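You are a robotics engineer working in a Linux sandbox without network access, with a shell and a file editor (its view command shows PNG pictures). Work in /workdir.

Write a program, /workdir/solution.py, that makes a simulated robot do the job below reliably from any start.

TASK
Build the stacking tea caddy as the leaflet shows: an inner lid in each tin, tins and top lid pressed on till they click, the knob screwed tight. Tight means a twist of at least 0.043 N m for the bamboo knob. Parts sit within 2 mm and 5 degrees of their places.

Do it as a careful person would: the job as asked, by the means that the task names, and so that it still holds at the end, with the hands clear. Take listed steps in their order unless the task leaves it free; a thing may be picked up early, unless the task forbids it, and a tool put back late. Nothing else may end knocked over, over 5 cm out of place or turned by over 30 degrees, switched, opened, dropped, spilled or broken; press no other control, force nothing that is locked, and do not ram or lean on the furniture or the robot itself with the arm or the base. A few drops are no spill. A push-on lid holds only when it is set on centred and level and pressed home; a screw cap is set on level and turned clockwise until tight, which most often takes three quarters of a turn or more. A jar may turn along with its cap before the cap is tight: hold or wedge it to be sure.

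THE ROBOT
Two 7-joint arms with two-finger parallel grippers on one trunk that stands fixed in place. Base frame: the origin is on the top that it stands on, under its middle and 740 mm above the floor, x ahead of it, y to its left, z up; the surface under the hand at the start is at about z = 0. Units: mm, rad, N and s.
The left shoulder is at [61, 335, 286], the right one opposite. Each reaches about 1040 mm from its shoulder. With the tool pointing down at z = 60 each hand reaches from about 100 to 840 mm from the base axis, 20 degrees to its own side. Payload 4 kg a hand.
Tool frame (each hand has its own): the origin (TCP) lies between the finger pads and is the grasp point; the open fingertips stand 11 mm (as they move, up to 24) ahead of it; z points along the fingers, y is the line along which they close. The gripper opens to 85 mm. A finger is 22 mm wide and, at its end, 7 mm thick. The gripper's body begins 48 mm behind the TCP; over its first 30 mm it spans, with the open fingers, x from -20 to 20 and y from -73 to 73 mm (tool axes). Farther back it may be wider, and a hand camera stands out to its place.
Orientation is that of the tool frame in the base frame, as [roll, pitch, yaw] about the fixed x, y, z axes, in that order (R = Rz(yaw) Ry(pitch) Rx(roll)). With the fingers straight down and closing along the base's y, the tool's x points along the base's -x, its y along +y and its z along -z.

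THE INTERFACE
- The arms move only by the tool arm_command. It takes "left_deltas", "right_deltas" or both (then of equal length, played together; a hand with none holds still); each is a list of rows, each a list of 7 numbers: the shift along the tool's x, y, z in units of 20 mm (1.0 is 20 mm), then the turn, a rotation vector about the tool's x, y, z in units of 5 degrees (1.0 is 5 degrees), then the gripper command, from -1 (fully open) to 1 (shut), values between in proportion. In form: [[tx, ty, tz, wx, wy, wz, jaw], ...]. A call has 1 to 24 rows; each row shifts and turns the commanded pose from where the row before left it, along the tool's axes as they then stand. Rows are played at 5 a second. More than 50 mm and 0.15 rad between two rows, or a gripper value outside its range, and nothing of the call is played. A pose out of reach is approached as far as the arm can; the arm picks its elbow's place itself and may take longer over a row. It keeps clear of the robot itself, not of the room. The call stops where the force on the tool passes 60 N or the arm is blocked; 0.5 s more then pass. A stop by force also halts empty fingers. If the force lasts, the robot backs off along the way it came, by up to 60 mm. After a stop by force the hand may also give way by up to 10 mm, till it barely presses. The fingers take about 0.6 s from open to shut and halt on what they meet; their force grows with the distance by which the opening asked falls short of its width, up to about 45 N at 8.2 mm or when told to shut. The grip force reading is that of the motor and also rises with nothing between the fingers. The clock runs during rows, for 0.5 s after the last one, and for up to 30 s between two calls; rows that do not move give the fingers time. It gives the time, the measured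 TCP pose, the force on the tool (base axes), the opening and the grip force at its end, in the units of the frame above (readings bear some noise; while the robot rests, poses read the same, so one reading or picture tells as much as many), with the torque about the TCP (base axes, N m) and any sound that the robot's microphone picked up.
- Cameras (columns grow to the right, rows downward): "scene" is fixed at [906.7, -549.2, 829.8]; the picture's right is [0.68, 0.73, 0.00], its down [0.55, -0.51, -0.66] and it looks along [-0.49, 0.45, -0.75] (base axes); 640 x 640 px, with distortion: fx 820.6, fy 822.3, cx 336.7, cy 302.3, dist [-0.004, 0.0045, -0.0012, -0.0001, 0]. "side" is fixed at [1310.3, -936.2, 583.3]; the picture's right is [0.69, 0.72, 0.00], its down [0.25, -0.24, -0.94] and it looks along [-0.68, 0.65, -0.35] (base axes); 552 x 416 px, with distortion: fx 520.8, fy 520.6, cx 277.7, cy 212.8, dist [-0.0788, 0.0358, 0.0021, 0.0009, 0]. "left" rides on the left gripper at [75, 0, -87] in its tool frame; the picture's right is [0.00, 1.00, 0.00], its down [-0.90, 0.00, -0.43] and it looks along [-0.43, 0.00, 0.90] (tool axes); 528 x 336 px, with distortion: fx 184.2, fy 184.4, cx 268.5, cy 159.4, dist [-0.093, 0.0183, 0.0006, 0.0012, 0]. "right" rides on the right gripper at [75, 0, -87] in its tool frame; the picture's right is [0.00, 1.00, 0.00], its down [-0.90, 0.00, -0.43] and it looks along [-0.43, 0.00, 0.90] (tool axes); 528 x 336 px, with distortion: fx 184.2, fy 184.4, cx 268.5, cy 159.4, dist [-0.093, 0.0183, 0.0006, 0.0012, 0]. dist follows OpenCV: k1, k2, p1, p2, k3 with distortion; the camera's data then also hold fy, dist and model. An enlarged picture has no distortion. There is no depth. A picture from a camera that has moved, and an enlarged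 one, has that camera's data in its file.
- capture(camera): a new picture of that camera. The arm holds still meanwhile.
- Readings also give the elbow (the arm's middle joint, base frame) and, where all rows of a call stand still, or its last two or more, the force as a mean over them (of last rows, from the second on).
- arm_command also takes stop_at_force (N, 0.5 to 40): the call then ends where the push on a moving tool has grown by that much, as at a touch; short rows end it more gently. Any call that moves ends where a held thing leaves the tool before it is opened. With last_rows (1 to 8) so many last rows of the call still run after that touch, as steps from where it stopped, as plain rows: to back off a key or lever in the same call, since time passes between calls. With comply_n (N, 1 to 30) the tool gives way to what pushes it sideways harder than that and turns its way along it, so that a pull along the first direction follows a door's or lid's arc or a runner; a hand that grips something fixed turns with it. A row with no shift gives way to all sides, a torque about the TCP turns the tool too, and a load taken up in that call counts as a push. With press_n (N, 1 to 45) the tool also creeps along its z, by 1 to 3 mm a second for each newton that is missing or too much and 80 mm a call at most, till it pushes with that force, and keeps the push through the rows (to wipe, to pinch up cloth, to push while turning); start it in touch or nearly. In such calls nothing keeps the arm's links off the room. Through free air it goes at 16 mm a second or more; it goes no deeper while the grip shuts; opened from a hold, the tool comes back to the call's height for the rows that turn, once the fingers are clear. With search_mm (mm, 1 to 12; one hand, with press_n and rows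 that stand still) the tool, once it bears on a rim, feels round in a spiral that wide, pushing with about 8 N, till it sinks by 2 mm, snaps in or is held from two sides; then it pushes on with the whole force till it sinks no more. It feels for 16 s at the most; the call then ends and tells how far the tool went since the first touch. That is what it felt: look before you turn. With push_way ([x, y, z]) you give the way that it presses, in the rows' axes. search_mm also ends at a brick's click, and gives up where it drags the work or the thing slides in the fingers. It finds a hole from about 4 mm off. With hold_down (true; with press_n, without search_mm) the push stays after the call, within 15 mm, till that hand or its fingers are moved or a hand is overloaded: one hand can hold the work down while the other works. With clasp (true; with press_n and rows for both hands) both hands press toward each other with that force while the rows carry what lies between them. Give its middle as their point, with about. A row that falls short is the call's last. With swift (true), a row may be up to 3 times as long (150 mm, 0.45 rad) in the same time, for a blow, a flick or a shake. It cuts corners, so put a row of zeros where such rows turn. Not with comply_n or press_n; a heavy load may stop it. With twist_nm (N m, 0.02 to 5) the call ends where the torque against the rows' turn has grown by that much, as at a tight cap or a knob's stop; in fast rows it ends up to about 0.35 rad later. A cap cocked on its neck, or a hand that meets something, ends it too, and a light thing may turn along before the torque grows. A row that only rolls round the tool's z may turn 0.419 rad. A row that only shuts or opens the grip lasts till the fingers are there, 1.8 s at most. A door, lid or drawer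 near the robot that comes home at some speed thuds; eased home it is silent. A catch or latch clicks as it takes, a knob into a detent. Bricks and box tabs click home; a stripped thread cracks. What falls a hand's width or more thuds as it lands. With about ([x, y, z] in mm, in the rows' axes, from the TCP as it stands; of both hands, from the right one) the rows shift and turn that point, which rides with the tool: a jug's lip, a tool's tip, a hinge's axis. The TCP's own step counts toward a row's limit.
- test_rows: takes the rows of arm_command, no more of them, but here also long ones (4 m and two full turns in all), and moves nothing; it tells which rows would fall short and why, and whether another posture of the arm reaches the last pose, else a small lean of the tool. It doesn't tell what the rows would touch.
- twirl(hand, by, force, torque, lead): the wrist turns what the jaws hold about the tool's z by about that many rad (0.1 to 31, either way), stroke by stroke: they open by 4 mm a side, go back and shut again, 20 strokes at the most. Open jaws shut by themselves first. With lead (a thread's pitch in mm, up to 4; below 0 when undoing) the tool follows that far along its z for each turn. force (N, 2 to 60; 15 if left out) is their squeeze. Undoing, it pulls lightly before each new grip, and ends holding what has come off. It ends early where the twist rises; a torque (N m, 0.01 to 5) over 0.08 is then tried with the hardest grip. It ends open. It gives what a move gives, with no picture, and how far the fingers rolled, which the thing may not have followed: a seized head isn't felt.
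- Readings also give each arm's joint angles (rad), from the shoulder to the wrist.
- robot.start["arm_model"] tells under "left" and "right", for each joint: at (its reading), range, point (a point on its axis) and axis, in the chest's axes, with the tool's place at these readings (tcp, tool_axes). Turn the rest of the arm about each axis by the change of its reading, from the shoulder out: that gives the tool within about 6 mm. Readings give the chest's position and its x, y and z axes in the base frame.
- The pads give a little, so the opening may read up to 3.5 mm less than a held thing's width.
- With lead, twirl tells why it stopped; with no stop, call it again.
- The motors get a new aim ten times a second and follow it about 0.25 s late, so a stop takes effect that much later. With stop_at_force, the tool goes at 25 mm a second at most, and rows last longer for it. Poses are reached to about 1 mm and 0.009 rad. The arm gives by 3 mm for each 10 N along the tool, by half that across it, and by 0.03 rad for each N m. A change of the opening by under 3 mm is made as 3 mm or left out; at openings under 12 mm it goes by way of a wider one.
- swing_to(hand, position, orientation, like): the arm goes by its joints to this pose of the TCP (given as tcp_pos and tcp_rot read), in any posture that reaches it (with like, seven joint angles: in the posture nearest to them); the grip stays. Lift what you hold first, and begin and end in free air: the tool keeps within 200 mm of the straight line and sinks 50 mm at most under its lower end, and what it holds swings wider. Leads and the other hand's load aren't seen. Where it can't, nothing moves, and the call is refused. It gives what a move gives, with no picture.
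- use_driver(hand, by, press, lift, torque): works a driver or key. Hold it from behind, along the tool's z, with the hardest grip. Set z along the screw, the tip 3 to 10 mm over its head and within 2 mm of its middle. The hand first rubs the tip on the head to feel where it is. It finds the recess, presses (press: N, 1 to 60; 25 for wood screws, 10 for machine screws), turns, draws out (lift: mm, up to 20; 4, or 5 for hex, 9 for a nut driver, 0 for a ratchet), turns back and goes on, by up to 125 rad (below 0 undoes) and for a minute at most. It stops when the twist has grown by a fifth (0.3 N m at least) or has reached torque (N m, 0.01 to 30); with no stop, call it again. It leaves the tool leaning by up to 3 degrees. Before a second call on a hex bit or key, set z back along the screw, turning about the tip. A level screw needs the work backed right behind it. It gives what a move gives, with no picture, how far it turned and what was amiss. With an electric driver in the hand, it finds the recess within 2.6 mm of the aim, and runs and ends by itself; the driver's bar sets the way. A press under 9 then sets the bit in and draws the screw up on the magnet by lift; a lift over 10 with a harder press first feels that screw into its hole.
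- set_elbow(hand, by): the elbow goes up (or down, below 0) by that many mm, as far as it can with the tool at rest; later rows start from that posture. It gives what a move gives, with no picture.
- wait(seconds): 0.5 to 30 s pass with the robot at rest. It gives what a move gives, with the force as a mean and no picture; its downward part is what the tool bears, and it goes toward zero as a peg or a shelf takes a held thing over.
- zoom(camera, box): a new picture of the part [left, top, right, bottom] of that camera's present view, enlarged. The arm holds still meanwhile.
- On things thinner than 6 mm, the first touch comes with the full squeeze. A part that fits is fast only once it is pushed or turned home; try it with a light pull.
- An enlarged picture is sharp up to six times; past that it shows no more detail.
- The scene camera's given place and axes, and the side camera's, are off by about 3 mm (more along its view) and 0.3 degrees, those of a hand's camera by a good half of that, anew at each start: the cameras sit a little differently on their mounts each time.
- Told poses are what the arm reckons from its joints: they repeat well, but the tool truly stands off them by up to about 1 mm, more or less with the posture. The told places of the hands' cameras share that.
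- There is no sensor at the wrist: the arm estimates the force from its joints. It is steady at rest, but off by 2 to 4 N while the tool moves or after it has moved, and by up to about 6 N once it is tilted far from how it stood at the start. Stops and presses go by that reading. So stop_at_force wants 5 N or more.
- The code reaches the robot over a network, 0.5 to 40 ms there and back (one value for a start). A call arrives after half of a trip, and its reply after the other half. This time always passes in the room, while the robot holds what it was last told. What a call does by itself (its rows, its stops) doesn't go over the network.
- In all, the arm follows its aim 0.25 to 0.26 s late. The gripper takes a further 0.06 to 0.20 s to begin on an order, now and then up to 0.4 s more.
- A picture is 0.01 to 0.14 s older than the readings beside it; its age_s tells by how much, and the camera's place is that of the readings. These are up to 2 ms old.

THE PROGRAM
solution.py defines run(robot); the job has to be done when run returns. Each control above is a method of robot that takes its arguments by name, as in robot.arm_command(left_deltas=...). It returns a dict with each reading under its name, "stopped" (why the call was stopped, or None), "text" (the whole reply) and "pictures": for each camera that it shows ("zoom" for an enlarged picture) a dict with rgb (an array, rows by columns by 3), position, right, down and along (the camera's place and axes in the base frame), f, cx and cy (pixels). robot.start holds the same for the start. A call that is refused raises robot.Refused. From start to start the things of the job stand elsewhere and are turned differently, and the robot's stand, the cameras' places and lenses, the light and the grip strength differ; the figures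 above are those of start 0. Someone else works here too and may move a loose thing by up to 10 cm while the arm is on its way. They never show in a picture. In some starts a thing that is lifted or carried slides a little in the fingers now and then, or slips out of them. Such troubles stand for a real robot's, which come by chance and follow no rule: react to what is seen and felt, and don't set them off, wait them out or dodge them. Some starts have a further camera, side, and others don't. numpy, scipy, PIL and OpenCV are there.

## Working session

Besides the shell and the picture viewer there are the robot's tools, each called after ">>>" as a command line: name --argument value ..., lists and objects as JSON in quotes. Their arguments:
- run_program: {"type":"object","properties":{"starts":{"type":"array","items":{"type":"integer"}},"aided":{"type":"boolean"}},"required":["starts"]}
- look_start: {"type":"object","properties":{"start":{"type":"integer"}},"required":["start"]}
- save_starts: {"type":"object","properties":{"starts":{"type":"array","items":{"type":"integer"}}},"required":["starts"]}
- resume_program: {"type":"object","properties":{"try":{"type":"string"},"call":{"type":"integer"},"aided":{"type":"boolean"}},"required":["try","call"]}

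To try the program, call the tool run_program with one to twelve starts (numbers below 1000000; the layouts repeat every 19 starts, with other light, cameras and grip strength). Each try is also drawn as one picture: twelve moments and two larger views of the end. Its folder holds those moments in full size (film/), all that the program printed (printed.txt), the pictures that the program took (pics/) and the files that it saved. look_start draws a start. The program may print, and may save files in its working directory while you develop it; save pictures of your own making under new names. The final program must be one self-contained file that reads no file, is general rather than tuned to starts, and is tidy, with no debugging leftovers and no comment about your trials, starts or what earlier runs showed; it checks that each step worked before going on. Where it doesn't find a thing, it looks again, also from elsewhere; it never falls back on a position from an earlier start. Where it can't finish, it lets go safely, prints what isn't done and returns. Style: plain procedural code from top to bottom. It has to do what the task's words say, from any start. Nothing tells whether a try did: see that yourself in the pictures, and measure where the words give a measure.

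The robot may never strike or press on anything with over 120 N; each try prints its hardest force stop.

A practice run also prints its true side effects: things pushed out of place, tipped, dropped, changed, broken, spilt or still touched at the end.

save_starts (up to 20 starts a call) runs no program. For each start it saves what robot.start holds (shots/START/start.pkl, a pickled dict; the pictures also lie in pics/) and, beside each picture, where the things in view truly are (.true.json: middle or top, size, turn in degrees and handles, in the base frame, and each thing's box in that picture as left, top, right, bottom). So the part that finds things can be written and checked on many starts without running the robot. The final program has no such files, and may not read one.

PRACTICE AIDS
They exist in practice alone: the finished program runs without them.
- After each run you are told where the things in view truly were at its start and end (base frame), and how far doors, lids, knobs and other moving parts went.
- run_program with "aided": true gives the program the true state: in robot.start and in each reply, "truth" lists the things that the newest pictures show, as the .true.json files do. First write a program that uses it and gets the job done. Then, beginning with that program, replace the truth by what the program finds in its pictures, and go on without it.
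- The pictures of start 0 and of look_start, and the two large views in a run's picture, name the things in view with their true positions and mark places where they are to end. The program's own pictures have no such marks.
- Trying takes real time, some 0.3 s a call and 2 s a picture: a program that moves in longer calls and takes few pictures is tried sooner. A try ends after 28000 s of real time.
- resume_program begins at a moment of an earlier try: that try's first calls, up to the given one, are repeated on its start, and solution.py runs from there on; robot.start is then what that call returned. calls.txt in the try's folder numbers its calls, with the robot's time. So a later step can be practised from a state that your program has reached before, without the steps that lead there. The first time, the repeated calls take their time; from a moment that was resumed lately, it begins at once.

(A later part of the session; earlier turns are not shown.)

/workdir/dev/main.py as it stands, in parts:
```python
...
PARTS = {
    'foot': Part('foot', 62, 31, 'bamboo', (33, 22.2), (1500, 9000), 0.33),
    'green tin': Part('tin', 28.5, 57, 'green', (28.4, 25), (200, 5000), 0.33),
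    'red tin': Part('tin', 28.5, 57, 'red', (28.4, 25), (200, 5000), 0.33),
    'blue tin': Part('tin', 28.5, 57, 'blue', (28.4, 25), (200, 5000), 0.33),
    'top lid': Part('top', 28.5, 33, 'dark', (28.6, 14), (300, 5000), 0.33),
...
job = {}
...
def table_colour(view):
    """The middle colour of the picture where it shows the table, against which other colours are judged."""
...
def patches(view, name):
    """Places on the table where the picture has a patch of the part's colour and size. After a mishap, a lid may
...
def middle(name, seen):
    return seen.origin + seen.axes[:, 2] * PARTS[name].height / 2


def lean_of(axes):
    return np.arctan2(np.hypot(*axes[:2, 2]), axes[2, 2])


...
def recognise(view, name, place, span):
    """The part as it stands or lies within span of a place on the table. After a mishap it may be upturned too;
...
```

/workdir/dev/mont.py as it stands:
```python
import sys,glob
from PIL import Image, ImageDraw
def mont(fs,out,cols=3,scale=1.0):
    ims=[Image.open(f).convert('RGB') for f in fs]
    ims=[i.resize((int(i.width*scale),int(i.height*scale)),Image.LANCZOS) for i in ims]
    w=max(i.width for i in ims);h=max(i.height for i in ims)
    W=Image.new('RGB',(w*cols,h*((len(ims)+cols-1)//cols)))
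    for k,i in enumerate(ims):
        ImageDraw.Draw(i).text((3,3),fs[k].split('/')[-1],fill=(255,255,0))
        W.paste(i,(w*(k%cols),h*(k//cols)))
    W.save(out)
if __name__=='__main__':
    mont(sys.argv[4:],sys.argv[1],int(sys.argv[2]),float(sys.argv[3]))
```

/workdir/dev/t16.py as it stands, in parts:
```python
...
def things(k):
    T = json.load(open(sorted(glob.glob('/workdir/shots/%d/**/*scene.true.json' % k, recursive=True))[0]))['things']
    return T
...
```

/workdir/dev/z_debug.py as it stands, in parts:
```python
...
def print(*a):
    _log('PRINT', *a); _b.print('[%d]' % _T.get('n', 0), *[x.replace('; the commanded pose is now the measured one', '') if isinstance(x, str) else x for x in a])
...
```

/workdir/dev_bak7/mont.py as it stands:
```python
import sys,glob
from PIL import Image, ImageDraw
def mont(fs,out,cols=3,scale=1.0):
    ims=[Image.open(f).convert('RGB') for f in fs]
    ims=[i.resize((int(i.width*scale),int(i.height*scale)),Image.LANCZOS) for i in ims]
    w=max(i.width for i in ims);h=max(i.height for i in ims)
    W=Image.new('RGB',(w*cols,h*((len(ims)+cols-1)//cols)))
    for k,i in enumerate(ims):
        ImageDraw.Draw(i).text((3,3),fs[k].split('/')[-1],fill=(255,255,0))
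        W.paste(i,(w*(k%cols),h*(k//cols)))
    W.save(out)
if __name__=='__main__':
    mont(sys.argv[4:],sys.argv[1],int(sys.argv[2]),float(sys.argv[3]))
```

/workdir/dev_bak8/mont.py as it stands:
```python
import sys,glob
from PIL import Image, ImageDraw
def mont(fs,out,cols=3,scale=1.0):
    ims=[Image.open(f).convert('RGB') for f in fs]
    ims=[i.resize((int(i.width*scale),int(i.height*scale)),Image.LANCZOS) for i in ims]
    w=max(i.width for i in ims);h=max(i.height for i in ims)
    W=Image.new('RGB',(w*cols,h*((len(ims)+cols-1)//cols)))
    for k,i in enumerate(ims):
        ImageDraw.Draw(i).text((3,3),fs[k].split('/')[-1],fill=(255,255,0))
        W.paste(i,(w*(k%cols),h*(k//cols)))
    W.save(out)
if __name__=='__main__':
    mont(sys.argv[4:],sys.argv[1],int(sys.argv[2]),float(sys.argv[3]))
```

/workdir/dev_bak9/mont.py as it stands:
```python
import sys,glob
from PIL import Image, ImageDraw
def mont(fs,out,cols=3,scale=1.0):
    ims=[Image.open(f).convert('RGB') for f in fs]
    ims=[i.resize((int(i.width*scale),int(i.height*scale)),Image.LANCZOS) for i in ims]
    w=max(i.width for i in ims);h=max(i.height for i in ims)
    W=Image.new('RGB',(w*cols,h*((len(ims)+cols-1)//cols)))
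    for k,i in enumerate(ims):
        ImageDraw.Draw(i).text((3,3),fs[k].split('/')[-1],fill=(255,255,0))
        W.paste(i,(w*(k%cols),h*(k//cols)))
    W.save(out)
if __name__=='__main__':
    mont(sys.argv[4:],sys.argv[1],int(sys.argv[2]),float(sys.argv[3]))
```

View /workdir/runs/086_start4004/film.png

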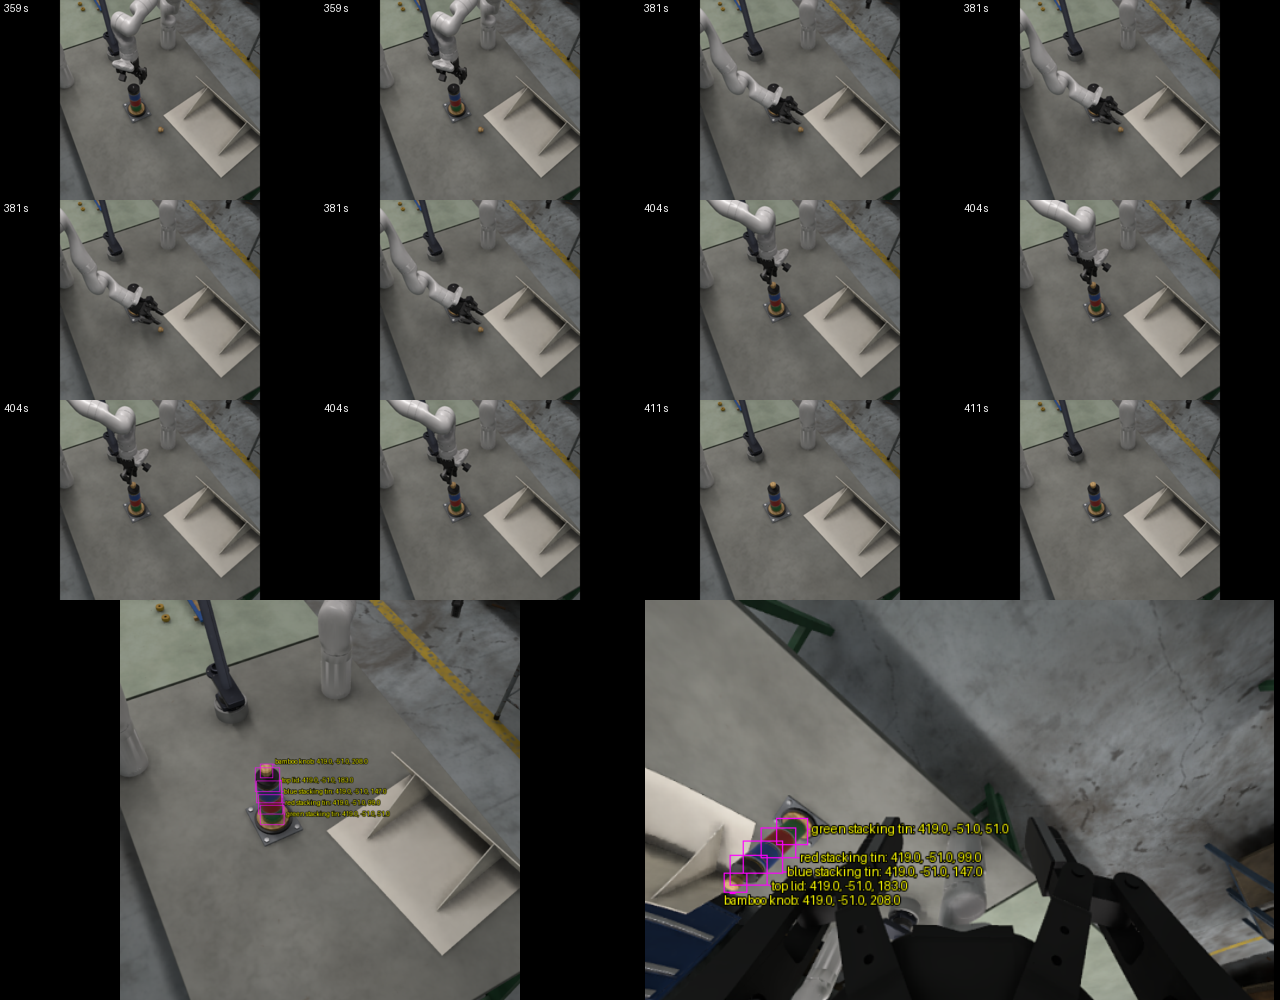

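>>> run_program --starts '[5030,5049,5068,5087,5028,5029,5031,5032,5033,5034,5025,5026]'

```text
start 5030: the program ran to its end; ended at 964 s after 571 calls; force stops 0; side effects: none; picture: runs/087_start5030/film.png
truly, at the start (base frame, mm): inner lid middle [258.0, -115.0, 8.0], turned -28.0 degrees; inner lid middle [101.0, -95.0, 8.0], turned -61.0 degrees; inner lid middle [561.0, -160.0, 8.0], turned 36.0 degrees; green stacking tin middle [455.0, -173.0, 29.0], turned -73.0 degrees; red stacking tin middle [377.0, 117.0, 29.0], turned 158.0 degrees; blue stacking tin middle [240.0, 6.0, 29.0], turned -44.0 degrees; top lid middle [631.0, -53.0, 17.0], turned -8.0 degrees; bamboo knob middle [591.0, 4.0, 14.0], turned 139.0 degrees; bamboo caddy foot middle [420.0, -50.0, 19.0], turned 0.0 degrees; leaflet middle [697.0, 235.0, 20.0], turned 11.0 degrees
truly, at the end (base frame, mm): inner lid middle [420.0, -49.0, 129.0], turned 3.0 degrees; inner lid middle [420.0, -49.0, 177.0], turned -7.0 degrees; inner lid middle [420.0, -50.0, 81.0], turned 57.0 degrees; green stacking tin middle [420.0, -49.0, 51.0], turned -85.0 degrees; red stacking tin middle [420.0, -49.0, 99.0], turned 142.0 degrees; blue stacking tin middle [420.0, -49.0, 147.0], turned -29.0 degrees; top lid middle [420.0, -49.0, 183.0], turned 11.0 degrees; bamboo knob middle [420.0, -49.0, 202.0], turned -153.0 degrees
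[130] inner lid: the fingers did not close on the inner lid
[205] heard: thud
[205] inner lid: stopped in row 10 (left hand): the held thing left the tool
[569] The caddy is built.
[571] strokes 62 4 6 32 10 16 32 12 26 5 26 odd None None

start 5049: the program ran to its end; ended at 850 s after 515 calls; force stops 0; side effects: none; picture: runs/087_start5049/film.png
truly, at the start (base frame, mm): inner lid middle [258.0, -115.0, 8.0], turned -28.0 degrees; inner lid middle [101.0, -95.0, 8.0], turned -61.0 degrees; inner lid middle [561.0, -160.0, 8.0], turned 36.0 degrees; green stacking tin middle [455.0, -173.0, 29.0], turned -73.0 degrees; red stacking tin middle [377.0, 117.0, 29.0], turned 158.0 degrees; blue stacking tin middle [240.0, 6.0, 29.0], turned -44.0 degrees; top lid middle [631.0, -53.0, 17.0], turned -8.0 degrees; bamboo knob middle [591.0, 4.0, 14.0], turned 139.0 degrees; bamboo caddy foot middle [420.0, -50.0, 19.0], turned 0.0 degrees; leaflet middle [697.0, 235.0, 20.0], turned 11.0 degrees
truly, at the end (base frame, mm): inner lid middle [419.0, -49.0, 129.0], turned -43.0 degrees; inner lid middle [419.0, -49.0, 177.0], turned -66.0 degrees; inner lid middle [419.0, -49.0, 81.0], turned 57.0 degrees; green stacking tin middle [419.0, -49.0, 51.0], turned -100.0 degrees; red stacking tin middle [419.0, -49.0, 99.0], turned 142.0 degrees; blue stacking tin middle [419.0, -49.0, 147.0], turned -67.0 degrees; top lid middle [419.0, -49.0, 183.0], turned 10.0 degrees; bamboo knob middle [419.0, -49.0, 202.0], turned 153.0 degrees
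[513] The caddy is built.
[515] strokes 60 -1 3 4 38 10 9 24 22 27 22 odd None None

start 5068: the program ran to its end; ended at 852 s after 514 calls; force stops 0; side effects: none; picture: runs/087_start5068/film.png
truly, at the start (base frame, mm): inner lid middle [258.0, -115.0, 8.0], turned -28.0 degrees; inner lid middle [101.0, -95.0, 8.0], turned -61.0 degrees; inner lid middle [561.0, -160.0, 8.0], turned 36.0 degrees; green stacking tin middle [455.0, -173.0, 29.0], turned -73.0 degrees; red stacking tin middle [377.0, 117.0, 29.0], turned 158.0 degrees; blue stacking tin middle [240.0, 6.0, 29.0], turned -44.0 degrees; top lid middle [631.0, -53.0, 17.0], turned -8.0 degrees; bamboo knob middle [591.0, 4.0, 14.0], turned 139.0 degrees; bamboo caddy foot middle [420.0, -50.0, 19.0], turned 0.0 degrees; leaflet middle [697.0, 235.0, 20.0], turned 11.0 degrees
truly, at the end (base frame, mm): inner lid middle [419.0, -51.0, 129.0], turned -38.0 degrees; inner lid middle [419.0, -50.0, 177.0], turned -68.0 degrees; inner lid middle [419.0, -51.0, 81.0], turned 55.0 degrees; green stacking tin middle [419.0, -50.0, 51.0], turned -86.0 degrees; red stacking tin middle [419.0, -50.0, 99.0], turned 142.0 degrees; blue stacking tin middle [419.0, -50.0, 147.0], turned -67.0 degrees; top lid middle [419.0, -50.0, 183.0], turned -21.0 degrees; bamboo knob middle [419.0, -50.0, 202.0], turned -154.0 degrees
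[512] The caddy is built.
[514] strokes 61 2 2 16 33 1 34 31 9 24 8 odd None None

start 5087: the program ran to its end; ended at 952 s after 556 calls; force stops 0; side effects: none; picture: runs/087_start5087/film.png
truly, at the start (base frame, mm): inner lid middle [258.0, -115.0, 8.0], turned -28.0 degrees; inner lid middle [101.0, -95.0, 8.0], turned -61.0 degrees; inner lid middle [561.0, -160.0, 8.0], turned 36.0 degrees; green stacking tin middle [455.0, -173.0, 29.0], turned -73.0 degrees; red stacking tin middle [377.0, 117.0, 29.0], turned 158.0 degrees; blue stacking tin middle [240.0, 6.0, 29.0], turned -44.0 degrees; top lid middle [631.0, -53.0, 17.0], turned -8.0 degrees; bamboo knob middle [591.0, 4.0, 14.0], turned 139.0 degrees; bamboo caddy foot middle [420.0, -50.0, 19.0], turned 0.0 degrees
truly, at the end (base frame, mm): inner lid middle [418.0, -50.0, 177.0], turned 46.0 degrees; inner lid middle [419.0, -50.0, 81.0], turned -66.0 degrees; inner lid middle [419.0, -50.0, 129.0], turned 56.0 degrees; green stacking tin middle [419.0, -50.0, 51.0], turned -84.0 degrees; red stacking tin middle [419.0, -50.0, 99.0], turned 147.0 degrees; blue stacking tin middle [419.0, -50.0, 147.0], turned -67.0 degrees; top lid middle [419.0, -50.0, 183.0], turned 49.0 degrees; bamboo knob middle [419.0, -50.0, 202.0], turned -151.0 degrees
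[203] The inner lid does not sit right and is taken off.
[554] The caddy is built.
[556] strokes 60 2 2 8 8 19 3 30 24 1 15 odd None None

start 5028: the program ran to its end; ended at 902 s after 536 calls; force stops 0; side effects: none; picture: runs/087_start5028/film.png
truly, at the start (base frame, mm): inner lid middle [362.0, 20.0, 8.0], turned 142.0 degrees; inner lid middle [266.0, -153.0, 8.0], turned 113.0 degrees; inner lid middle [615.0, 2.0, 8.0], turned -17.0 degrees; green stacking tin middle [607.0, 91.0, 29.0], turned 84.0 degrees; red stacking tin middle [310.0, 138.0, 29.0], turned -61.0 degrees; blue stacking tin middle [124.0, -58.0, 29.0], turned 31.0 degrees; top lid middle [672.0, -117.0, 17.0], turned -86.0 degrees; bamboo knob middle [585.0, -148.0, 13.0], turned -95.0 degrees; leaflet middle [411.0, 311.0, 133.0], turned -5.0 degrees; bamboo caddy foot middle [470.0, -50.0, 19.0], turned 0.0 degrees
truly, at the end (base frame, mm): inner lid middle [469.0, -50.0, 177.0], turned -170.0 degrees; inner lid middle [469.0, -50.0, 129.0], turned 135.0 degrees; inner lid middle [469.0, -50.0, 81.0], turned -28.0 degrees; green stacking tin middle [469.0, -50.0, 51.0], turned 164.0 degrees; red stacking tin middle [469.0, -50.0, 99.0], turned -65.0 degrees; blue stacking tin middle [469.0, -50.0, 147.0], turned 10.0 degrees; top lid middle [469.0, -50.0, 183.0], turned -86.0 degrees; bamboo knob middle [469.0, -50.0, 202.0], turned -78.0 degrees; leaflet middle [411.0, 311.0, 133.0], turned -5.0 degrees
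[41] green tin: the fingers did not close on the green tin
[534] The caddy is built.
[536] strokes 61 -1 4 19 13 20 7 2 16 8 12 odd None None

start 5029: the program ran to its end; ended at 911 s after 539 calls; force stops 0; side effects: none; picture: runs/087_start5029/film.png
truly, at the start (base frame, mm): inner lid middle [334.0, -119.0, 8.0], turned 109.0 degrees; inner lid middle [199.0, 7.0, 8.0], turned 113.0 degrees; inner lid middle [618.0, 34.0, 8.0], turned -169.0 degrees; green stacking tin middle [713.0, 5.0, 29.0], turned 161.0 degrees; red stacking tin middle [366.0, 74.0, 29.0], turned -136.0 degrees; blue stacking tin middle [277.0, 96.0, 29.0], turned 173.0 degrees; top lid middle [470.0, 108.0, 17.0], turned -86.0 degrees; bamboo knob middle [584.0, -119.0, 13.0], turned 174.0 degrees; leaflet middle [551.0, 294.0, 133.0], turned 6.0 degrees; bamboo caddy foot middle [470.0, -50.0, 19.0], turned 0.0 degrees
truly, at the end (base frame, mm): inner lid middle [471.0, -49.0, 81.0], turned 76.0 degrees; inner lid middle [471.0, -50.0, 129.0], turned 79.0 degrees; inner lid middle [471.0, -50.0, 177.0], turned -120.0 degrees; green stacking tin middle [471.0, -49.0, 51.0], turned 167.0 degrees; red stacking tin middle [471.0, -49.0, 99.0], turned -125.0 degrees; blue stacking tin middle [471.0, -49.0, 147.0], turned 144.0 degrees; top lid middle [471.0, -49.0, 183.0], turned -100.0 degrees; bamboo knob middle [471.0, -49.0, 202.0], turned 172.0 degrees
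[74] inner lid: the fingers did not close on the inner lid
[536] The caddy is built.
[539] strokes 64 12 16 3 29 6 17 12 -3 26 8 odd None None

start 5031: the program ran to its end; ended at 869 s after 527 calls; force stops 0; side effects: none; picture: runs/087_start5031/film.png
truly, at the start (base frame, mm): inner lid middle [346.0, -34.0, 8.0], turned 151.0 degrees; inner lid middle [254.0, -48.0, 8.0], turned 41.0 degrees; inner lid middle [604.0, -90.0, 8.0], turned 152.0 degrees; green stacking tin middle [533.0, -218.0, 29.0], turned 61.0 degrees; red stacking tin middle [389.0, -191.0, 29.0], turned 64.0 degrees; blue stacking tin middle [168.0, -166.0, 29.0], turned 179.0 degrees; top lid middle [417.0, 67.0, 17.0], turned 120.0 degrees; bamboo knob middle [662.0, -220.0, 13.0], turned 2.0 degrees; leaflet middle [433.0, 269.0, 133.0], turned -3.0 degrees; bamboo caddy foot middle [470.0, -50.0, 19.0], turned 0.0 degrees
truly, at the end (base frame, mm): inner lid middle [469.0, -51.0, 129.0], turned 153.0 degrees; inner lid middle [469.0, -51.0, 81.0], turned 20.0 degrees; inner lid middle [469.0, -50.0, 177.0], turned 148.0 degrees; green stacking tin middle [469.0, -51.0, 51.0], turned 82.0 degrees; red stacking tin middle [469.0, -51.0, 99.0], turned 76.0 degrees; blue stacking tin middle [469.0, -51.0, 147.0], turned -146.0 degrees; top lid middle [469.0, -51.0, 183.0], turned 99.0 degrees; bamboo knob middle [469.0, -51.0, 202.0], turned 26.0 degrees; leaflet middle [433.0, 269.0, 133.0], turned -3.0 degrees
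[525] The caddy is built.
[527] strokes 65 4 10 20 3 20 -4 32 16 16 8 odd None None

start 5032: the program ran to its end; ended at 5813 s after 1599 calls; force stops 0; side effects: none; picture: runs/087_start5032/film.png
truly, at the start (base frame, mm): inner lid middle [413.0, -79.0, 8.0], turned 68.0 degrees; inner lid middle [619.0, -29.0, 8.0], turned 63.0 degrees; inner lid middle [407.0, 209.0, 8.0], turned -35.0 degrees; green stacking tin middle [196.0, 212.0, 29.0], turned -156.0 degrees; red stacking tin middle [591.0, 161.0, 29.0], turned 31.0 degrees; blue stacking tin middle [773.0, 109.0, 29.0], turned 25.0 degrees; top lid middle [297.0, -54.0, 17.0], turned -14.0 degrees; bamboo knob middle [248.0, 40.0, 13.0], turned -86.0 degrees; leaflet middle [510.0, -240.0, 133.0], turned 176.0 degrees; bamboo caddy foot middle [430.0, 50.0, 19.0], turned 180.0 degrees
truly, at the end (base frame, mm): inner lid middle [431.0, 50.0, 177.0], turned 81.0 degrees; inner lid middle [431.0, 49.0, 81.0], turned 80.0 degrees; inner lid middle [431.0, 50.0, 129.0], turned -53.0 degrees; green stacking tin middle [431.0, 50.0, 51.0], turned 173.0 degrees; red stacking tin middle [431.0, 50.0, 99.0], turned 11.0 degrees; blue stacking tin middle [431.0, 50.0, 147.0], turned 5.0 degrees; top lid middle [297.0, -54.0, 17.0], turned -14.0 degrees; bamboo knob middle [248.0, 40.0, 13.0], turned -86.0 degrees
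[251] top lid: the top lid could not be found from close by
[333] top lid: the top lid could not be found from close by
[418] top lid: the top lid could not be found from close by
[499] top lid: the top lid could not be found from close by
[582] top lid: the top lid could not be found from close by
[664] top lid: the top lid could not be found from close by
[749] top lid: the top lid could not be found from close by
[834] top lid: the top lid could not be found from close by
[915] top lid: the top lid could not be found from close by
[999] top lid: the top lid could not be found from close by
[1082] top lid: the top lid could not be found from close by
[1167] top lid: the top lid could not be found from close by
[1252] top lid: the top lid could not be found from close by
[1337] top lid: the top lid could not be found from close by
[1418] top lid: the top lid could not be found from close by
[1501] top lid: the top lid could not be found from close by
[1584] top lid: the top lid could not be found from close by
[1594] Stopped: the top lid could not be put on. Still to be put on: top lid, knob. The knob is not tight.
[1599] strokes 0 odd None None

start 5033: the program ran to its end; ended at 876 s after 532 calls; force stops 0; side effects: none; picture: runs/087_start5033/film.png
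truly, at the start (base frame, mm): inner lid middle [436.0, -244.0, 8.0], turned 176.0 degrees; inner lid middle [350.0, -167.0, 8.0], turned -54.0 degrees; inner lid middle [614.0, -215.0, 8.0], turned 165.0 degrees; green stacking tin middle [646.0, -58.0, 29.0], turned 70.0 degrees; red stacking tin middle [448.0, 12.0, 29.0], turned 12.0 degrees; blue stacking tin middle [298.0, 47.0, 29.0], turned 158.0 degrees; top lid middle [855.0, -58.0, 17.0], turned 71.0 degrees; bamboo knob middle [535.0, 19.0, 13.0], turned -35.0 degrees; leaflet middle [509.0, 241.0, 133.0], turned -11.0 degrees; bamboo caddy foot middle [520.0, -100.0, 19.0], turned 0.0 degrees
truly, at the end (base frame, mm): inner lid middle [521.0, -100.0, 129.0], turned -168.0 degrees; inner lid middle [521.0, -100.0, 177.0], turned -38.0 degrees; inner lid middle [521.0, -100.0, 81.0], turned 180.0 degrees; green stacking tin middle [520.0, -100.0, 51.0], turned 72.0 degrees; red stacking tin middle [520.0, -100.0, 99.0], turned -3.0 degrees; blue stacking tin middle [520.0, -100.0, 147.0], turned 173.0 degrees; top lid middle [520.0, -100.0, 183.0], turned 79.0 degrees; bamboo knob middle [520.0, -100.0, 202.0], turned -48.0 degrees
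[139] blue tin: the fingers did not close on the blue tin
[530] The caddy is built.
[532] strokes 61 1 5 16 11 24 28 16 5 13 20 odd None None

start 5034: the program ran to its end; ended at 856 s after 508 calls; force stops 0; side effects: none; picture: runs/087_start5034/film.png
truly, at the start (base frame, mm): inner lid middle [302.0, -45.0, 8.0], turned -173.0 degrees; inner lid middle [221.0, 40.0, 8.0], turned -142.0 degrees; inner lid middle [674.0, -47.0, 8.0], turned -156.0 degrees; green stacking tin middle [671.0, -209.0, 29.0], turned -175.0 degrees; red stacking tin middle [441.0, 109.0, 29.0], turned -77.0 degrees; blue stacking tin middle [257.0, 135.0, 29.0], turned 106.0 degrees; top lid middle [615.0, 138.0, 17.0], turned 135.0 degrees; bamboo knob middle [725.0, 38.0, 13.0], turned -26.0 degrees; leaflet middle [446.0, 313.0, 133.0], turned 0.0 degrees; bamboo caddy foot middle [470.0, -50.0, 19.0], turned 0.0 degrees
truly, at the end (base frame, mm): inner lid middle [472.0, -51.0, 81.0], turned 170.0 degrees; inner lid middle [472.0, -51.0, 129.0], turned -172.0 degrees; inner lid middle [472.0, -50.0, 177.0], turned -151.0 degrees; green stacking tin middle [471.0, -51.0, 51.0], turned -152.0 degrees; red stacking tin middle [471.0, -51.0, 99.0], turned -91.0 degrees; blue stacking tin middle [471.0, -51.0, 147.0], turned 69.0 degrees; top lid middle [471.0, -51.0, 183.0], turned 111.0 degrees; bamboo knob middle [471.0, -51.0, 202.0], turned -46.0 degrees; leaflet middle [446.0, 313.0, 133.0], turned 0.0 degrees
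[506] The caddy is built.
[508] strokes 60 4 3 4 26 18 26 25 13 24 24 odd None None

start 5025: the program ran to its end; ended at 847 s after 512 calls; force stops 0; side effects: none; picture: runs/087_start5025/film.png
truly, at the start (base frame, mm): inner lid middle [389.0, -81.0, 8.0], turned -154.0 degrees; inner lid middle [275.0, -40.0, 8.0], turned 28.0 degrees; inner lid middle [425.0, 25.0, 8.0], turned -122.0 degrees; green stacking tin middle [871.0, -44.0, 29.0], turned 22.0 degrees; red stacking tin middle [511.0, -226.0, 29.0], turned -163.0 degrees; blue stacking tin middle [327.0, -315.0, 29.0], turned 24.0 degrees; top lid middle [712.0, -58.0, 17.0], turned 22.0 degrees; bamboo knob middle [743.0, 27.0, 13.0], turned -40.0 degrees; leaflet middle [547.0, 241.0, 133.0], turned 0.0 degrees; bamboo caddy foot middle [520.0, -100.0, 19.0], turned 0.0 degrees
truly, at the end (base frame, mm): inner lid middle [518.0, -101.0, 129.0], turned -163.0 degrees; inner lid middle [518.0, -100.0, 177.0], turned 7.0 degrees; inner lid middle [519.0, -101.0, 81.0], turned -139.0 degrees; green stacking tin middle [519.0, -101.0, 51.0], turned 30.0 degrees; red stacking tin middle [519.0, -101.0, 99.0], turned -178.0 degrees; blue stacking tin middle [519.0, -101.0, 147.0], turned 48.0 degrees; top lid middle [519.0, -101.0, 183.0], turned 27.0 degrees; bamboo knob middle [519.0, -101.0, 202.0], turned -59.0 degrees
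[213] heard: snap, pop
[509] The caddy is built.
[512] strokes 60 1 -8 3 9 29 18 27 15 18 20 odd None None

start 5026: the program ran to its end; ended at 883 s after 539 calls; force stops 0; side effects: none; picture: runs/087_start5026/film.png
truly, at the start (base frame, mm): inner lid middle [312.0, 35.0, 8.0], turned -113.0 degrees; inner lid middle [303.0, -67.0, 8.0], turned 113.0 degrees; inner lid middle [499.0, -160.0, 8.0], turned 36.0 degrees; green stacking tin middle [751.0, 71.0, 29.0], turned 133.0 degrees; red stacking tin middle [471.0, 114.0, 29.0], turned 108.0 degrees; blue stacking tin middle [124.0, -34.0, 29.0], turned -92.0 degrees; top lid middle [626.0, -61.0, 17.0], turned 11.0 degrees; bamboo knob middle [628.0, -140.0, 13.0], turned 37.0 degrees; leaflet middle [485.0, 268.0, 133.0], turned 1.0 degrees; bamboo caddy foot middle [470.0, -50.0, 19.0], turned 0.0 degrees
truly, at the end (base frame, mm): inner lid middle [470.0, -49.0, 129.0], turned -107.0 degrees; inner lid middle [469.0, -49.0, 177.0], turned 126.0 degrees; inner lid middle [469.0, -49.0, 81.0], turned 42.0 degrees; green stacking tin middle [469.0, -49.0, 51.0], turned 110.0 degrees; red stacking tin middle [469.0, -49.0, 99.0], turned 92.0 degrees; blue stacking tin middle [469.0, -49.0, 147.0], turned -116.0 degrees; top lid middle [469.0, -49.0, 183.0], turned 16.0 degrees; bamboo knob middle [469.0, -49.0, 202.0], turned 51.0 degrees
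[536] The caddy is built.
[539] strokes 66 8 29 0 3 1 18 15 6 5 8 odd None None
```

```bash
cd /workdir; L=runs/087_start5032/log.txt; grep -n "top lid" $L | head -40 | cut -c1-200; awk -F'[][ ]' '$2>=168 && $2<=255' $L | cut -c1-170 | head -70; cat dev/pic.py
```

```text
7:[11 18]   see top lid m 0.45 [472.5 421.5  28.6] tilt 90.0 
68:[191 326]   see top lid m 0.00 [472.5 421.5  45.1] tilt 0.0 
72:[199 342]   see top lid m 0.45 [467.8 420.7  28.6] tilt 90.0 
75:[206 369]   see top lid m 0.00 [467.8 420.7  45.1] tilt 0.0 
79:[213 384]   see top lid m 0.45 [468.6 420.8  28.6] tilt 90.0 
82:[220 412]   see top lid m 0.00 [468.6 420.8  45.1] tilt 0.0 
86:[227 428]   see top lid m 0.45 [468.5 420.8  28.6] tilt 90.0 
89:[234 454]   see top lid m 0.00 [468.5 420.8  45.1] tilt 0.0 
91:[237 456]   see top lid m 0.11 [352.3 355.8  28.6] tilt 90.0 
94:[242 472]   see top lid m 0.45 [467.7 420.7  28.6] tilt 90.0 
97:[249 498]   see top lid m 0.00 [467.7 420.7  45.1] tilt 0.0 
99:[251 500] PRINT top lid: the top lid could not be found from close by
100:[255 506]   stack right top lid m 0.32 [426.3  49.8 -15.5] tilt 6.2  J [ 0.6 -0.4  1.4]
101:[257 509]   stack right top lid m 0.34 [430.3  51.4  -4.8] tilt 7.7  J [ 0.5 -0.3  1.4]
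102:[259 512]   stack right top lid m 0.33 [426.8  46.9 -17.8] tilt 5.5  J [ 0.8 -0.4  1.4]
106:[266 526]   see top lid m 0.45 [468.8 420.9  28.6] tilt 90.0 
109:[273 568]   see top lid m 0.00 [468.8 420.9  45.1] tilt 0.0 
113:[280 590]   see top lid m 0.44 [470.6 421.1  28.6] tilt 90.0 
116:[287 634]   see top lid m 0.00 [470.6 421.1  45.1] tilt 0.0 
118:[290 638]   see top lid m 0.10 [641.9 391.9  28.6] tilt 90.0 
121:[295 657]   see top lid m 0.45 [468.  420.7  28.6] tilt 90.0 
124:[302 697]   see top lid m 0.00 [468.  420.7  45.1] tilt 0.0 
126:[305 700]   see top lid m 0.11 [638.8 391.5  28.6] tilt 90.0 
129:[310 718]   see top lid m 0.45 [467.6 420.7  28.6] tilt 90.0 
132:[317 760]   see top lid m 0.00 [467.6 420.7  45.1] tilt 0.0 
136:[324 783]   see top lid m 0.44 [472.6 421.5  28.6] tilt 90.0 
139:[331 823]   see top lid m 0.00 [472.6 421.5  45.1] tilt 0.0 
141:[333 826] PRINT top lid: the top lid could not be found from close by
142:[337 835]   stack right top lid m 0.32 [426.3  49.8 -15.5] tilt 6.4  J [ 0.6 -0.3  1.4]
143:[339 837]   stack right top lid m 0.34 [431.4  50.9  -5. ] tilt 7.8  J [ 0.4 -0.2  1.3]
144:[341 841]   stack right top lid m 0.33 [426.5  49.6 -21. ] tilt 7.0  J [ 0.7 -0.4  1.4]
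148:[348 854]   see top lid m 0.45 [470.6 421.2  28.6] tilt 90.0 
151:[355 895]   see top lid m 0.00 [470.6 421.2  45.1] tilt 0.0 
153:[358 898]   see top lid m 0.07 [637.7 388.1  28.6] tilt 90.0 
156:[363 917]   see top lid m 0.45 [467.4 420.6  28.6] tilt 90.0 
159:[370 960]   see top lid m 0.00 [467.4 420.6  45.1] tilt 0.0 
161:[373 963]   see top lid m 0.10 [636.5 391.3  28.6] tilt 90.0 
164:[378 985]   see top lid m 0.44 [473.4 421.6  28.6] tilt 90.0 
167:[385 1026]   see top lid m 0.00 [473.4 421.6  45.1] tilt 0.0 
169:[388 1029]   see top lid m 0.11 [643.2 392.7  28.6] tilt 90.0 
[168 287]   press steps 5 clicks 3 z 211.0 w 0.0
[171 290]   stack left blue tin m 0.53 [430.9  49.8  -1. ] tilt 0.6  J [-1.   0.5  1.3]
[173 294]   see inner lid m 0.65 [413.2 -79.6   8.2] tilt 0.0 
[173 294] GRASP inner lid left [413.2 -79.6  30. ] turn 0 tilt 0 
[178 304]   held inner lid m 0.53 moved [ 0.5 -0.4 -0. ] pitch 0.3 w 12.8 
[183 314]   EDGE 24.4 True short 0.4 F [-0.9 -0.6  2.5] False
[187 318]   stack left inner lid m 0.56 [430.4  50.8  -2.2] tilt 0.6  J [-1.1  0.6  1.3]
[191 326]   see top lid m 0.00 [472.5 421.5  45.1] tilt 0.0 
[193 328] capture left
[196 339]   swing left [-1.403, 0.031, -0.653, 1.571, 0.019, 1.546, -0.016]
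[198 342] capture scene
[199 342]   see top lid m 0.45 [467.8 420.7  28.6] tilt 90.0 
[202 359]   stack right inner lid m 0.58 [429.9  49.9  -0.4] tilt 0.4  J [-0.8  0.5  1.4]
[204 367]   elbow right ([438.0, -150.0, 328.0], [0.471, 1.485, -1.398, 0.873, 0.836, 0.654, 0.696]) -> [346.2, -71.0, 454.0] [0.75, 1.162, -0.192, 0.904, -0.972, 0.698, 
[206 369]   see top lid m 0.00 [467.8 420.7  45.1] tilt 0.0 
[208 370] capture right
[210 380]   swing right [0.949, -0.298, 1.361, 1.607, 0.291, 1.602, -0.349]
[212 384] capture scene
[213 384]   see top lid m 0.45 [468.6 420.8  28.6] tilt 90.0 
[216 403]   stack right inner lid m 0.58 [429.9  49.8  -0.6] tilt 0.4  J [-0.6  0.3  1.3]
[218 410]   elbow right ([432.9, -146.1, 354.1], [0.482, 1.422, -1.229, 0.873, 0.576, 0.599, 0.824]) -> [353.1, -77.1, 451.0] [0.726, 1.171, -0.251, 0.895, -0.911, 0.681,
[220 412]   see top lid m 0.00 [468.6 420.8  45.1] tilt 0.0 
[222 414] capture right
[224 423]   swing right [0.887, -0.253, 1.358, 1.613, 0.248, 1.583, -0.297]
[226 428] capture scene
[227 428]   see top lid m 0.45 [468.5 420.8  28.6] tilt 90.0 
[230 445]   stack right inner lid m 0.58 [429.8  49.8  -0.5] tilt 0.3  J [-0.4  0.2  1.3]
[232 452]   elbow right ([426.9, -142.0, 371.0], [0.494, 1.382, -1.122, 0.88, 0.419, 0.571, 0.902]) -> [341.0, -67.0, 455.9] [0.766, 1.157, -0.143, 0.906, -1.028, 0.716, 
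[234 454]   see top lid m 0.00 [468.5 420.8  45.1] tilt 0.0 
[236 456] capture right
[237 456]   see top lid m 0.11 [352.3 355.8  28.6] tilt 90.0 
[239 467]   swing right [0.972, -0.335, 1.333, 1.609, 0.325, 1.609, -0.398]
[241 472] capture scene
[242 472]   see top lid m 0.45 [467.7 420.7  28.6] tilt 90.0 
[245 490]   stack right inner lid m 0.57 [429.9  49.8  -0.4] tilt 0.4  J [-0.4  0.3  1.3]
[247 497]   elbow right ([426.9, -143.0, 370.0], [0.492, 1.382, -1.127, 0.883, 0.419, 0.571, 0.901]) -> [347.9, -74.0, 454.0] [0.742, 1.162, -0.215, 0.906, -0.956, 0.691,
[249 498]   see top lid m 0.00 [467.7 420.7  45.1] tilt 0.0 
[251 500] capture right
[251 500] PRINT top lid: the top lid could not be found from close by
[255 506]   stack right top lid m 0.32 [426.3  49.8 -15.5] tilt 6.2  J [ 0.6 -0.4  1.4]
import sys, glob, bisect
def pic(R, n):
    """picture files of call n"""
    out = {}
    for kind in ('zoom', 'capture'):
        calls = [int(l.split()[0]) for l in open(R + '/calls.txt') if l.split()[-1] == kind]
        pics = sorted(glob.glob(R + '/pics/*_zoom.png'), key=lambda p: int(p.split('/')[-1].split('_')[0])) if kind == 'zoom' else None
        if pics: out.update(zip(calls, pics))
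    return out[n]
if __name__ == '__main__': print(*[pic(sys.argv[1], int(n)) for n in sys.argv[2:]])
```

```bash
cd /workdir; R=runs/087_start5032; head -14 $R/log.txt | cut -c1-150; ls $R/pics | head -30; S=$(ls $R/pics/*_scene.png | sed -n 2p); python3 dev/mont.py dev/o.png 3 1 $S $(python3 dev/pic.py $R 11 191)
```

```text
[2 8]   swing left [-1.267, 0.03, -0.515, 1.564, 0.016, 1.555, -0.012]
[6 18] capture scene
[7 18]   see foot m 0.55 [433.3  45.8  15.5] tilt 0.0 
[8 18]   see green tin m 0.54 [199.6 206.9  28.5] tilt 0.0 
[9 18]   see red tin m 0.53 [592.7 157.3  28.5] tilt 0.0 
[10 18]   see blue tin m 0.58 [774.4 105.5  28.5] tilt 0.0 
[11 18]   see top lid m 0.45 [472.5 421.5  28.6] tilt 90.0 
[12 18]   see knob m 0.61 [252.   34.7  12.5] tilt 0.0 
[13 18]   see inner lid m 0.63 [622.  -32.5   8.2] tilt 0.0 
[14 18]   see inner lid m 0.64 [410.4 204.7   8.2] tilt 0.0 
[15 18]   see inner lid m 0.61 [416.6 -82.7   8.2] tilt 0.0 
[18 44] capture left
[20 48]   stack left foot m 0.44 [430.5  48.7  -1. ] tilt 1.2  J [-1.   0.9  1. ]
[23 54]   stack left foot m 0.48 [431.   50.7  -0.2] tilt 0.8  J [-0.3  0.2  0.8]
000_left.json
000_left.png
000_right.json
000_right.png
000_scene.json
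000_scene.png
000_side.json
000_side.png
009_scene.json
009_scene.png
010_zoom.json
010_zoom.png
011_zoom.json
011_zoom.png
012_zoom.json
012_zoom.png
013_zoom.json
013_zoom.png
014_zoom.json
014_zoom.png
016_zoom.json
016_zoom.png
018_zoom.json
018_zoom.png
019_zoom.json
019_zoom.png
020_zoom.json
020_zoom.png
024_left.json
024_left.png
```

View /workdir/dev/o.png

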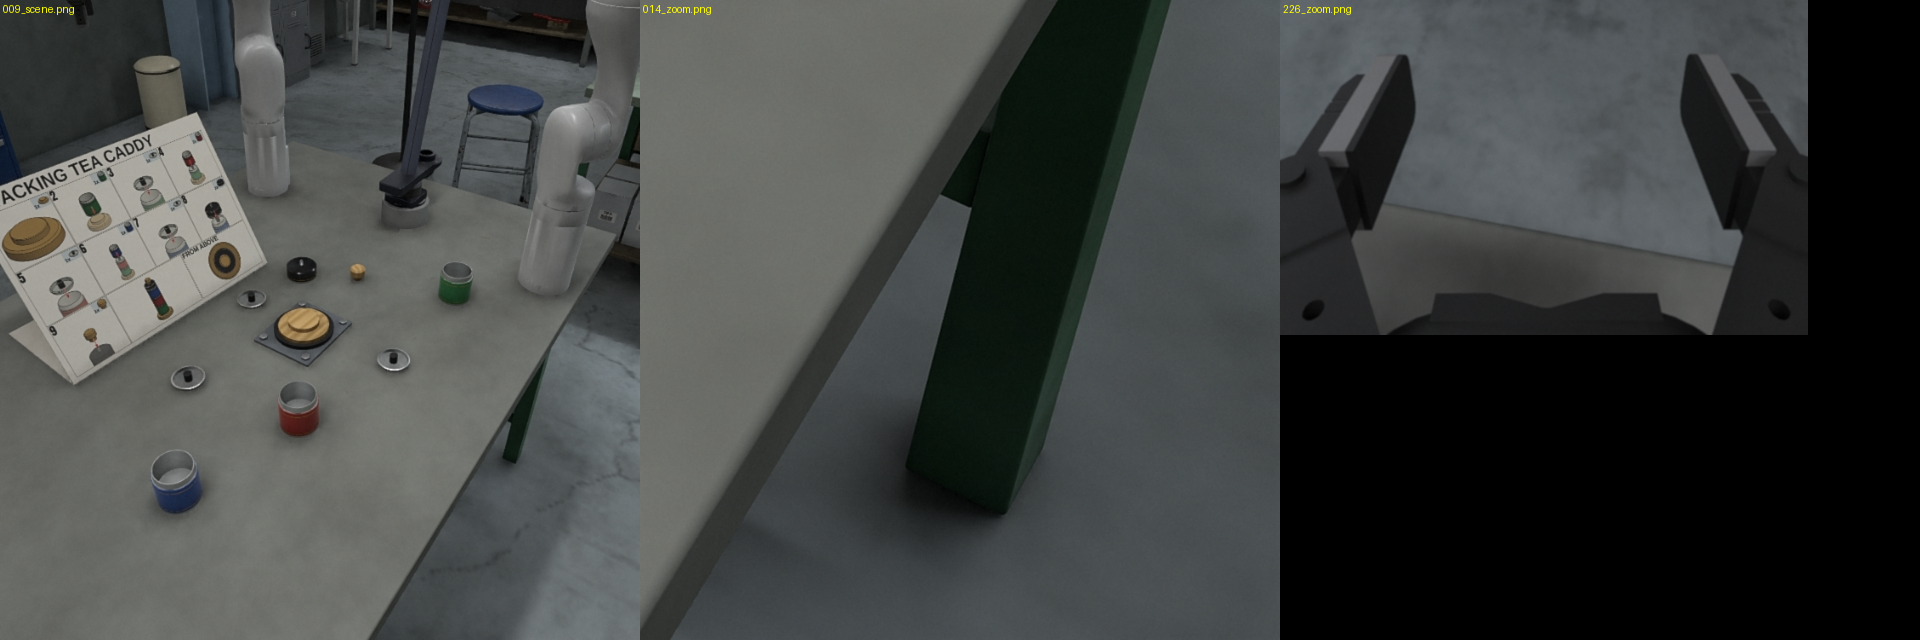

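```bash
cd /workdir; cat > dev/t19.py <<'E'
import sys, json, glob; sys.path.insert(0, '/workdir/dev')
import main as m, numpy as np
from PIL import Image
def load(png):
    j = json.load(open(png[:-4] + '.json')); j = j.get('camera', j) if isinstance(j.get('camera'), dict) else j
    v = {k: np.array(x, float) if isinstance(x, list) else x for k, x in j.items()}
    v.update(rgb=np.array(Image.open(png).convert('RGB')), edges={}, steep=False)
    return v
if __name__ == '__main__':
    m.job['mishap'] = False
    v = load(sys.argv[1]); print({k: x for k, x in v.items() if k != 'rgb'}); v['grey'] = m.table_colour(v)
    for name in sys.argv[2:]:
        for p in m.patches(v, name):
            s = m.recognise(v, name, p, m.PARTS[name].radius + 6)
            print(name, p.round(), '%.2f' % s.match, m.middle(name, s).round(), np.degrees(m.lean_of(s.axes)).round())
E
python3 dev/t19.py runs/087_start5032/pics/009_scene.png "top lid"; ls dev/t1[0-5].py; sed -n 1,60p dev/t15.py; ls shots | wc -l
```

```text
{'position': array([1047.8,  534. ,  670.1]), 'right': array([-0.566 ,  0.8244,  0.    ]), 'down': array([ 0.5045,  0.3464, -0.7908]), 'along': array([-0.652 , -0.4476, -0.612 ]), 'f': 616.4, 'cx': 336.7, 'cy': 302.3, 'fy': 617.6, 'dist': array([-0.004 ,  0.0045, -0.0012, -0.0001,  0.    ]), 'model': 'radial', 'age_s': 0.048, 'edges': {}, 'steep': False}
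top lid [ 230. -352.    0.] 0.00 [ 230. -352.   16.] 0.0
top lid [ 67. -10.   0.] 0.22 [52. -5. 29.] 90.0
top lid [ 363. -197.    0.] 0.00 [ 363. -197.   16.] 0.0
top lid [305. -57.   0.] 0.53 [300. -60.  16.] 0.0
top lid [ 518. -214.    0.] 0.28 [ 535. -179.   29.] 90.0
top lid [212. 217.   0.] 0.28 [198. 205.  16.] 0.0
top lid [458.  64.   0.] 0.00 [458.  64.  16.] 0.0
top lid [522. 410.   0.] 0.54 [478. 421.  29.] 90.0
dev/t11.py
dev/t12.py
dev/t13.py
dev/t14.py
dev/t15.py
import sys, glob, re, zlib, pickle; sys.path.insert(0, '/workdir/dev')
import main as m, numpy as np, json, cv2
np.set_printoptions(precision=1, suppress=True)
ims = []
def stats(v, s):
    f = lambda r, z: np.median(m.sample(v['rgb'], m.project(v, s.origin + m.circle(r, z, np.arange(0, 6.2, .3)) @ s.axes.T)) / v['grey'])
    return f(3.5, 16.4), f(17, 1.2)
for R in sorted(sum([glob.glob('/workdir/runs/%s_start*/' % a) for a in sys.argv[1:]], [])):
    st = glob.glob(R + 'state_*inner_lid73.bin')
    if not st: continue
    j, a, now, _ = pickle.loads(zlib.decompress(open(st[0], 'rb').read()))
    pics = sorted(glob.glob(R + 'pics/*_zoom.png'))
    calls = [int(l.split()[0]) for l in open(R + 'calls.txt') if l.split()[-1] == 'zoom']
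    if len(pics) != len(calls): print(R, len(pics), len(calls)); continue
    P = dict(zip(calls, pics)); out = []
    for l in open(R + 'log.txt'):
        k = re.match(r'\[(\d+) \d+\]\s+stack (\w+) (inner lid|\w+ tin) m ([\d.]+) \[(.*?)\]', l)
        if not k: continue
        n, hand = int(k[1]), k[2]
        if n not in P: continue
        p = P[n][:-4]
        d = json.load(open(p + '.json')); v = {k: np.array(x, float) if isinstance(x, list) else x for k, x in d.items()}
        v['rgb'] = cv2.imread(p + '.png')[:, :, ::-1].copy(); v.update(edges={}, grey=j['grey'][hand], steep=True)
        o = np.array(k[5].split(), float); o[2] = min([73, 121, 169], key=lambda b: abs(v['position'][2] - b - 159))
        s = m.fit(v, 'inner', o, np.eye(3), m.freedom(5 * np.eye(3)))
        a, b = stats(v, s)
        out.append('%s%.2f:%d/%d=%.2f' % (k[3][0], s.match, 100 * a, 100 * b, a / b))
        if k[3][0] == 'i' and a > .59: ims.append(cv2.resize(v['rgb'], (250, 250)))
    print(R[14:], *out)
cv2.imwrite('/workdir/dev/o.png', np.hstack(ims[:6])[:, :, ::-1])
39
```

```bash
cd /workdir; cat > dev/t20.py <<'E'
import sys, re; sys.path.insert(0, '/workdir/dev')
from t19 import *
from t16 import things
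m.job['mishap'] = False
for R in sorted(sum([glob.glob('/workdir/runs/%s_start*/' % a) for a in sys.argv[1:]], [])):
    k = int(re.search(r'start(\d+)', R)[1]); T = things(k % 19)
    P = sorted(glob.glob(R + 'pics/*_scene.png'), key=lambda p: int(p.split('/')[-1].split('_')[0]))
    if len(P) < 2: continue
    v = load(P[1]); v['grey'] = m.table_colour(v); out = []
    for name in m.PARTS:
        true = [np.array(t['centre']) for t in T if ('foot' if 'foot' in t['name'] else 'knob' if 'knob' in t['name'] else t['name'].replace('stacking ', '')) == name]
        good, bad = [], [(0, '')]
        for p in m.patches(v, name):
            s = m.recognise(v, name, p, m.PARTS[name].radius + 6); c = m.middle(name, s)
            up = s.axes[2, 2] > .9
            if min(np.linalg.norm(c[:2] - t[:2]) for t in true) < 20: good.append(s.match)
            else: bad.append((s.match, ('U' if up else 'L') + '%d,%d' % (c[0], c[1])))
        g = sorted(good)[-len(true)] if len(good) >= len(true) else 0
        if max(bad)[0] > g - 0.15: out.append('%s %.2f vs %.2f%s' % (name, g, *max(bad)))
    print(k, k % 19, out, flush=True)
E
(python3 dev/t20.py 064 076 087 > /tmp/a.txt &  python3 dev/t20.py 078 079 > /tmp/b.txt; wait); cat /tmp/a.txt /tmp/b.txt | grep -v '\[\]'; cat /tmp/a.txt /tmp/b.txt | wc -l
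```

```text
2014 0 ['inner lid 0.52 vs 0.44U83,168']
2016 2 ['knob 0.50 vs 0.38L666,199']
2017 3 ['knob 0.50 vs 0.35L464,193']
2024 10 ['knob 0.49 vs 0.35L602,194']
2032 18 ['knob 0.48 vs 0.37L564,237']
5029 13 ['knob 0.48 vs 0.37U523,213']
5032 16 ['top lid 0.53 vs 0.54L477,420', 'knob 0.49 vs 0.39L534,-173']
5033 17 ['knob 0.48 vs 0.34L612,140']
5087 14 ['foot 0.00 vs 0.00', 'top lid 0.23 vs 0.35L472,-424', 'knob 0.00 vs 0.00', 'inner lid 0.00 vs 0.26U446,-177']
3023 2 ['foot 0.53 vs 0.45U670,210']
3029 8 ['knob 0.49 vs 0.44L533,156']
3035 14 ['inner lid 0.00 vs 0.00U99,-146']
4005 15 ['blue tin 0.00 vs 0.00']
4007 17 ['knob 0.52 vs 0.38L600,146']
4009 0 ['top lid 0.00 vs 0.29U696,-69', 'inner lid 0.00 vs 0.21U768,357']
4010 1 ['top lid 0.56 vs 0.43L897,-401']
55
```

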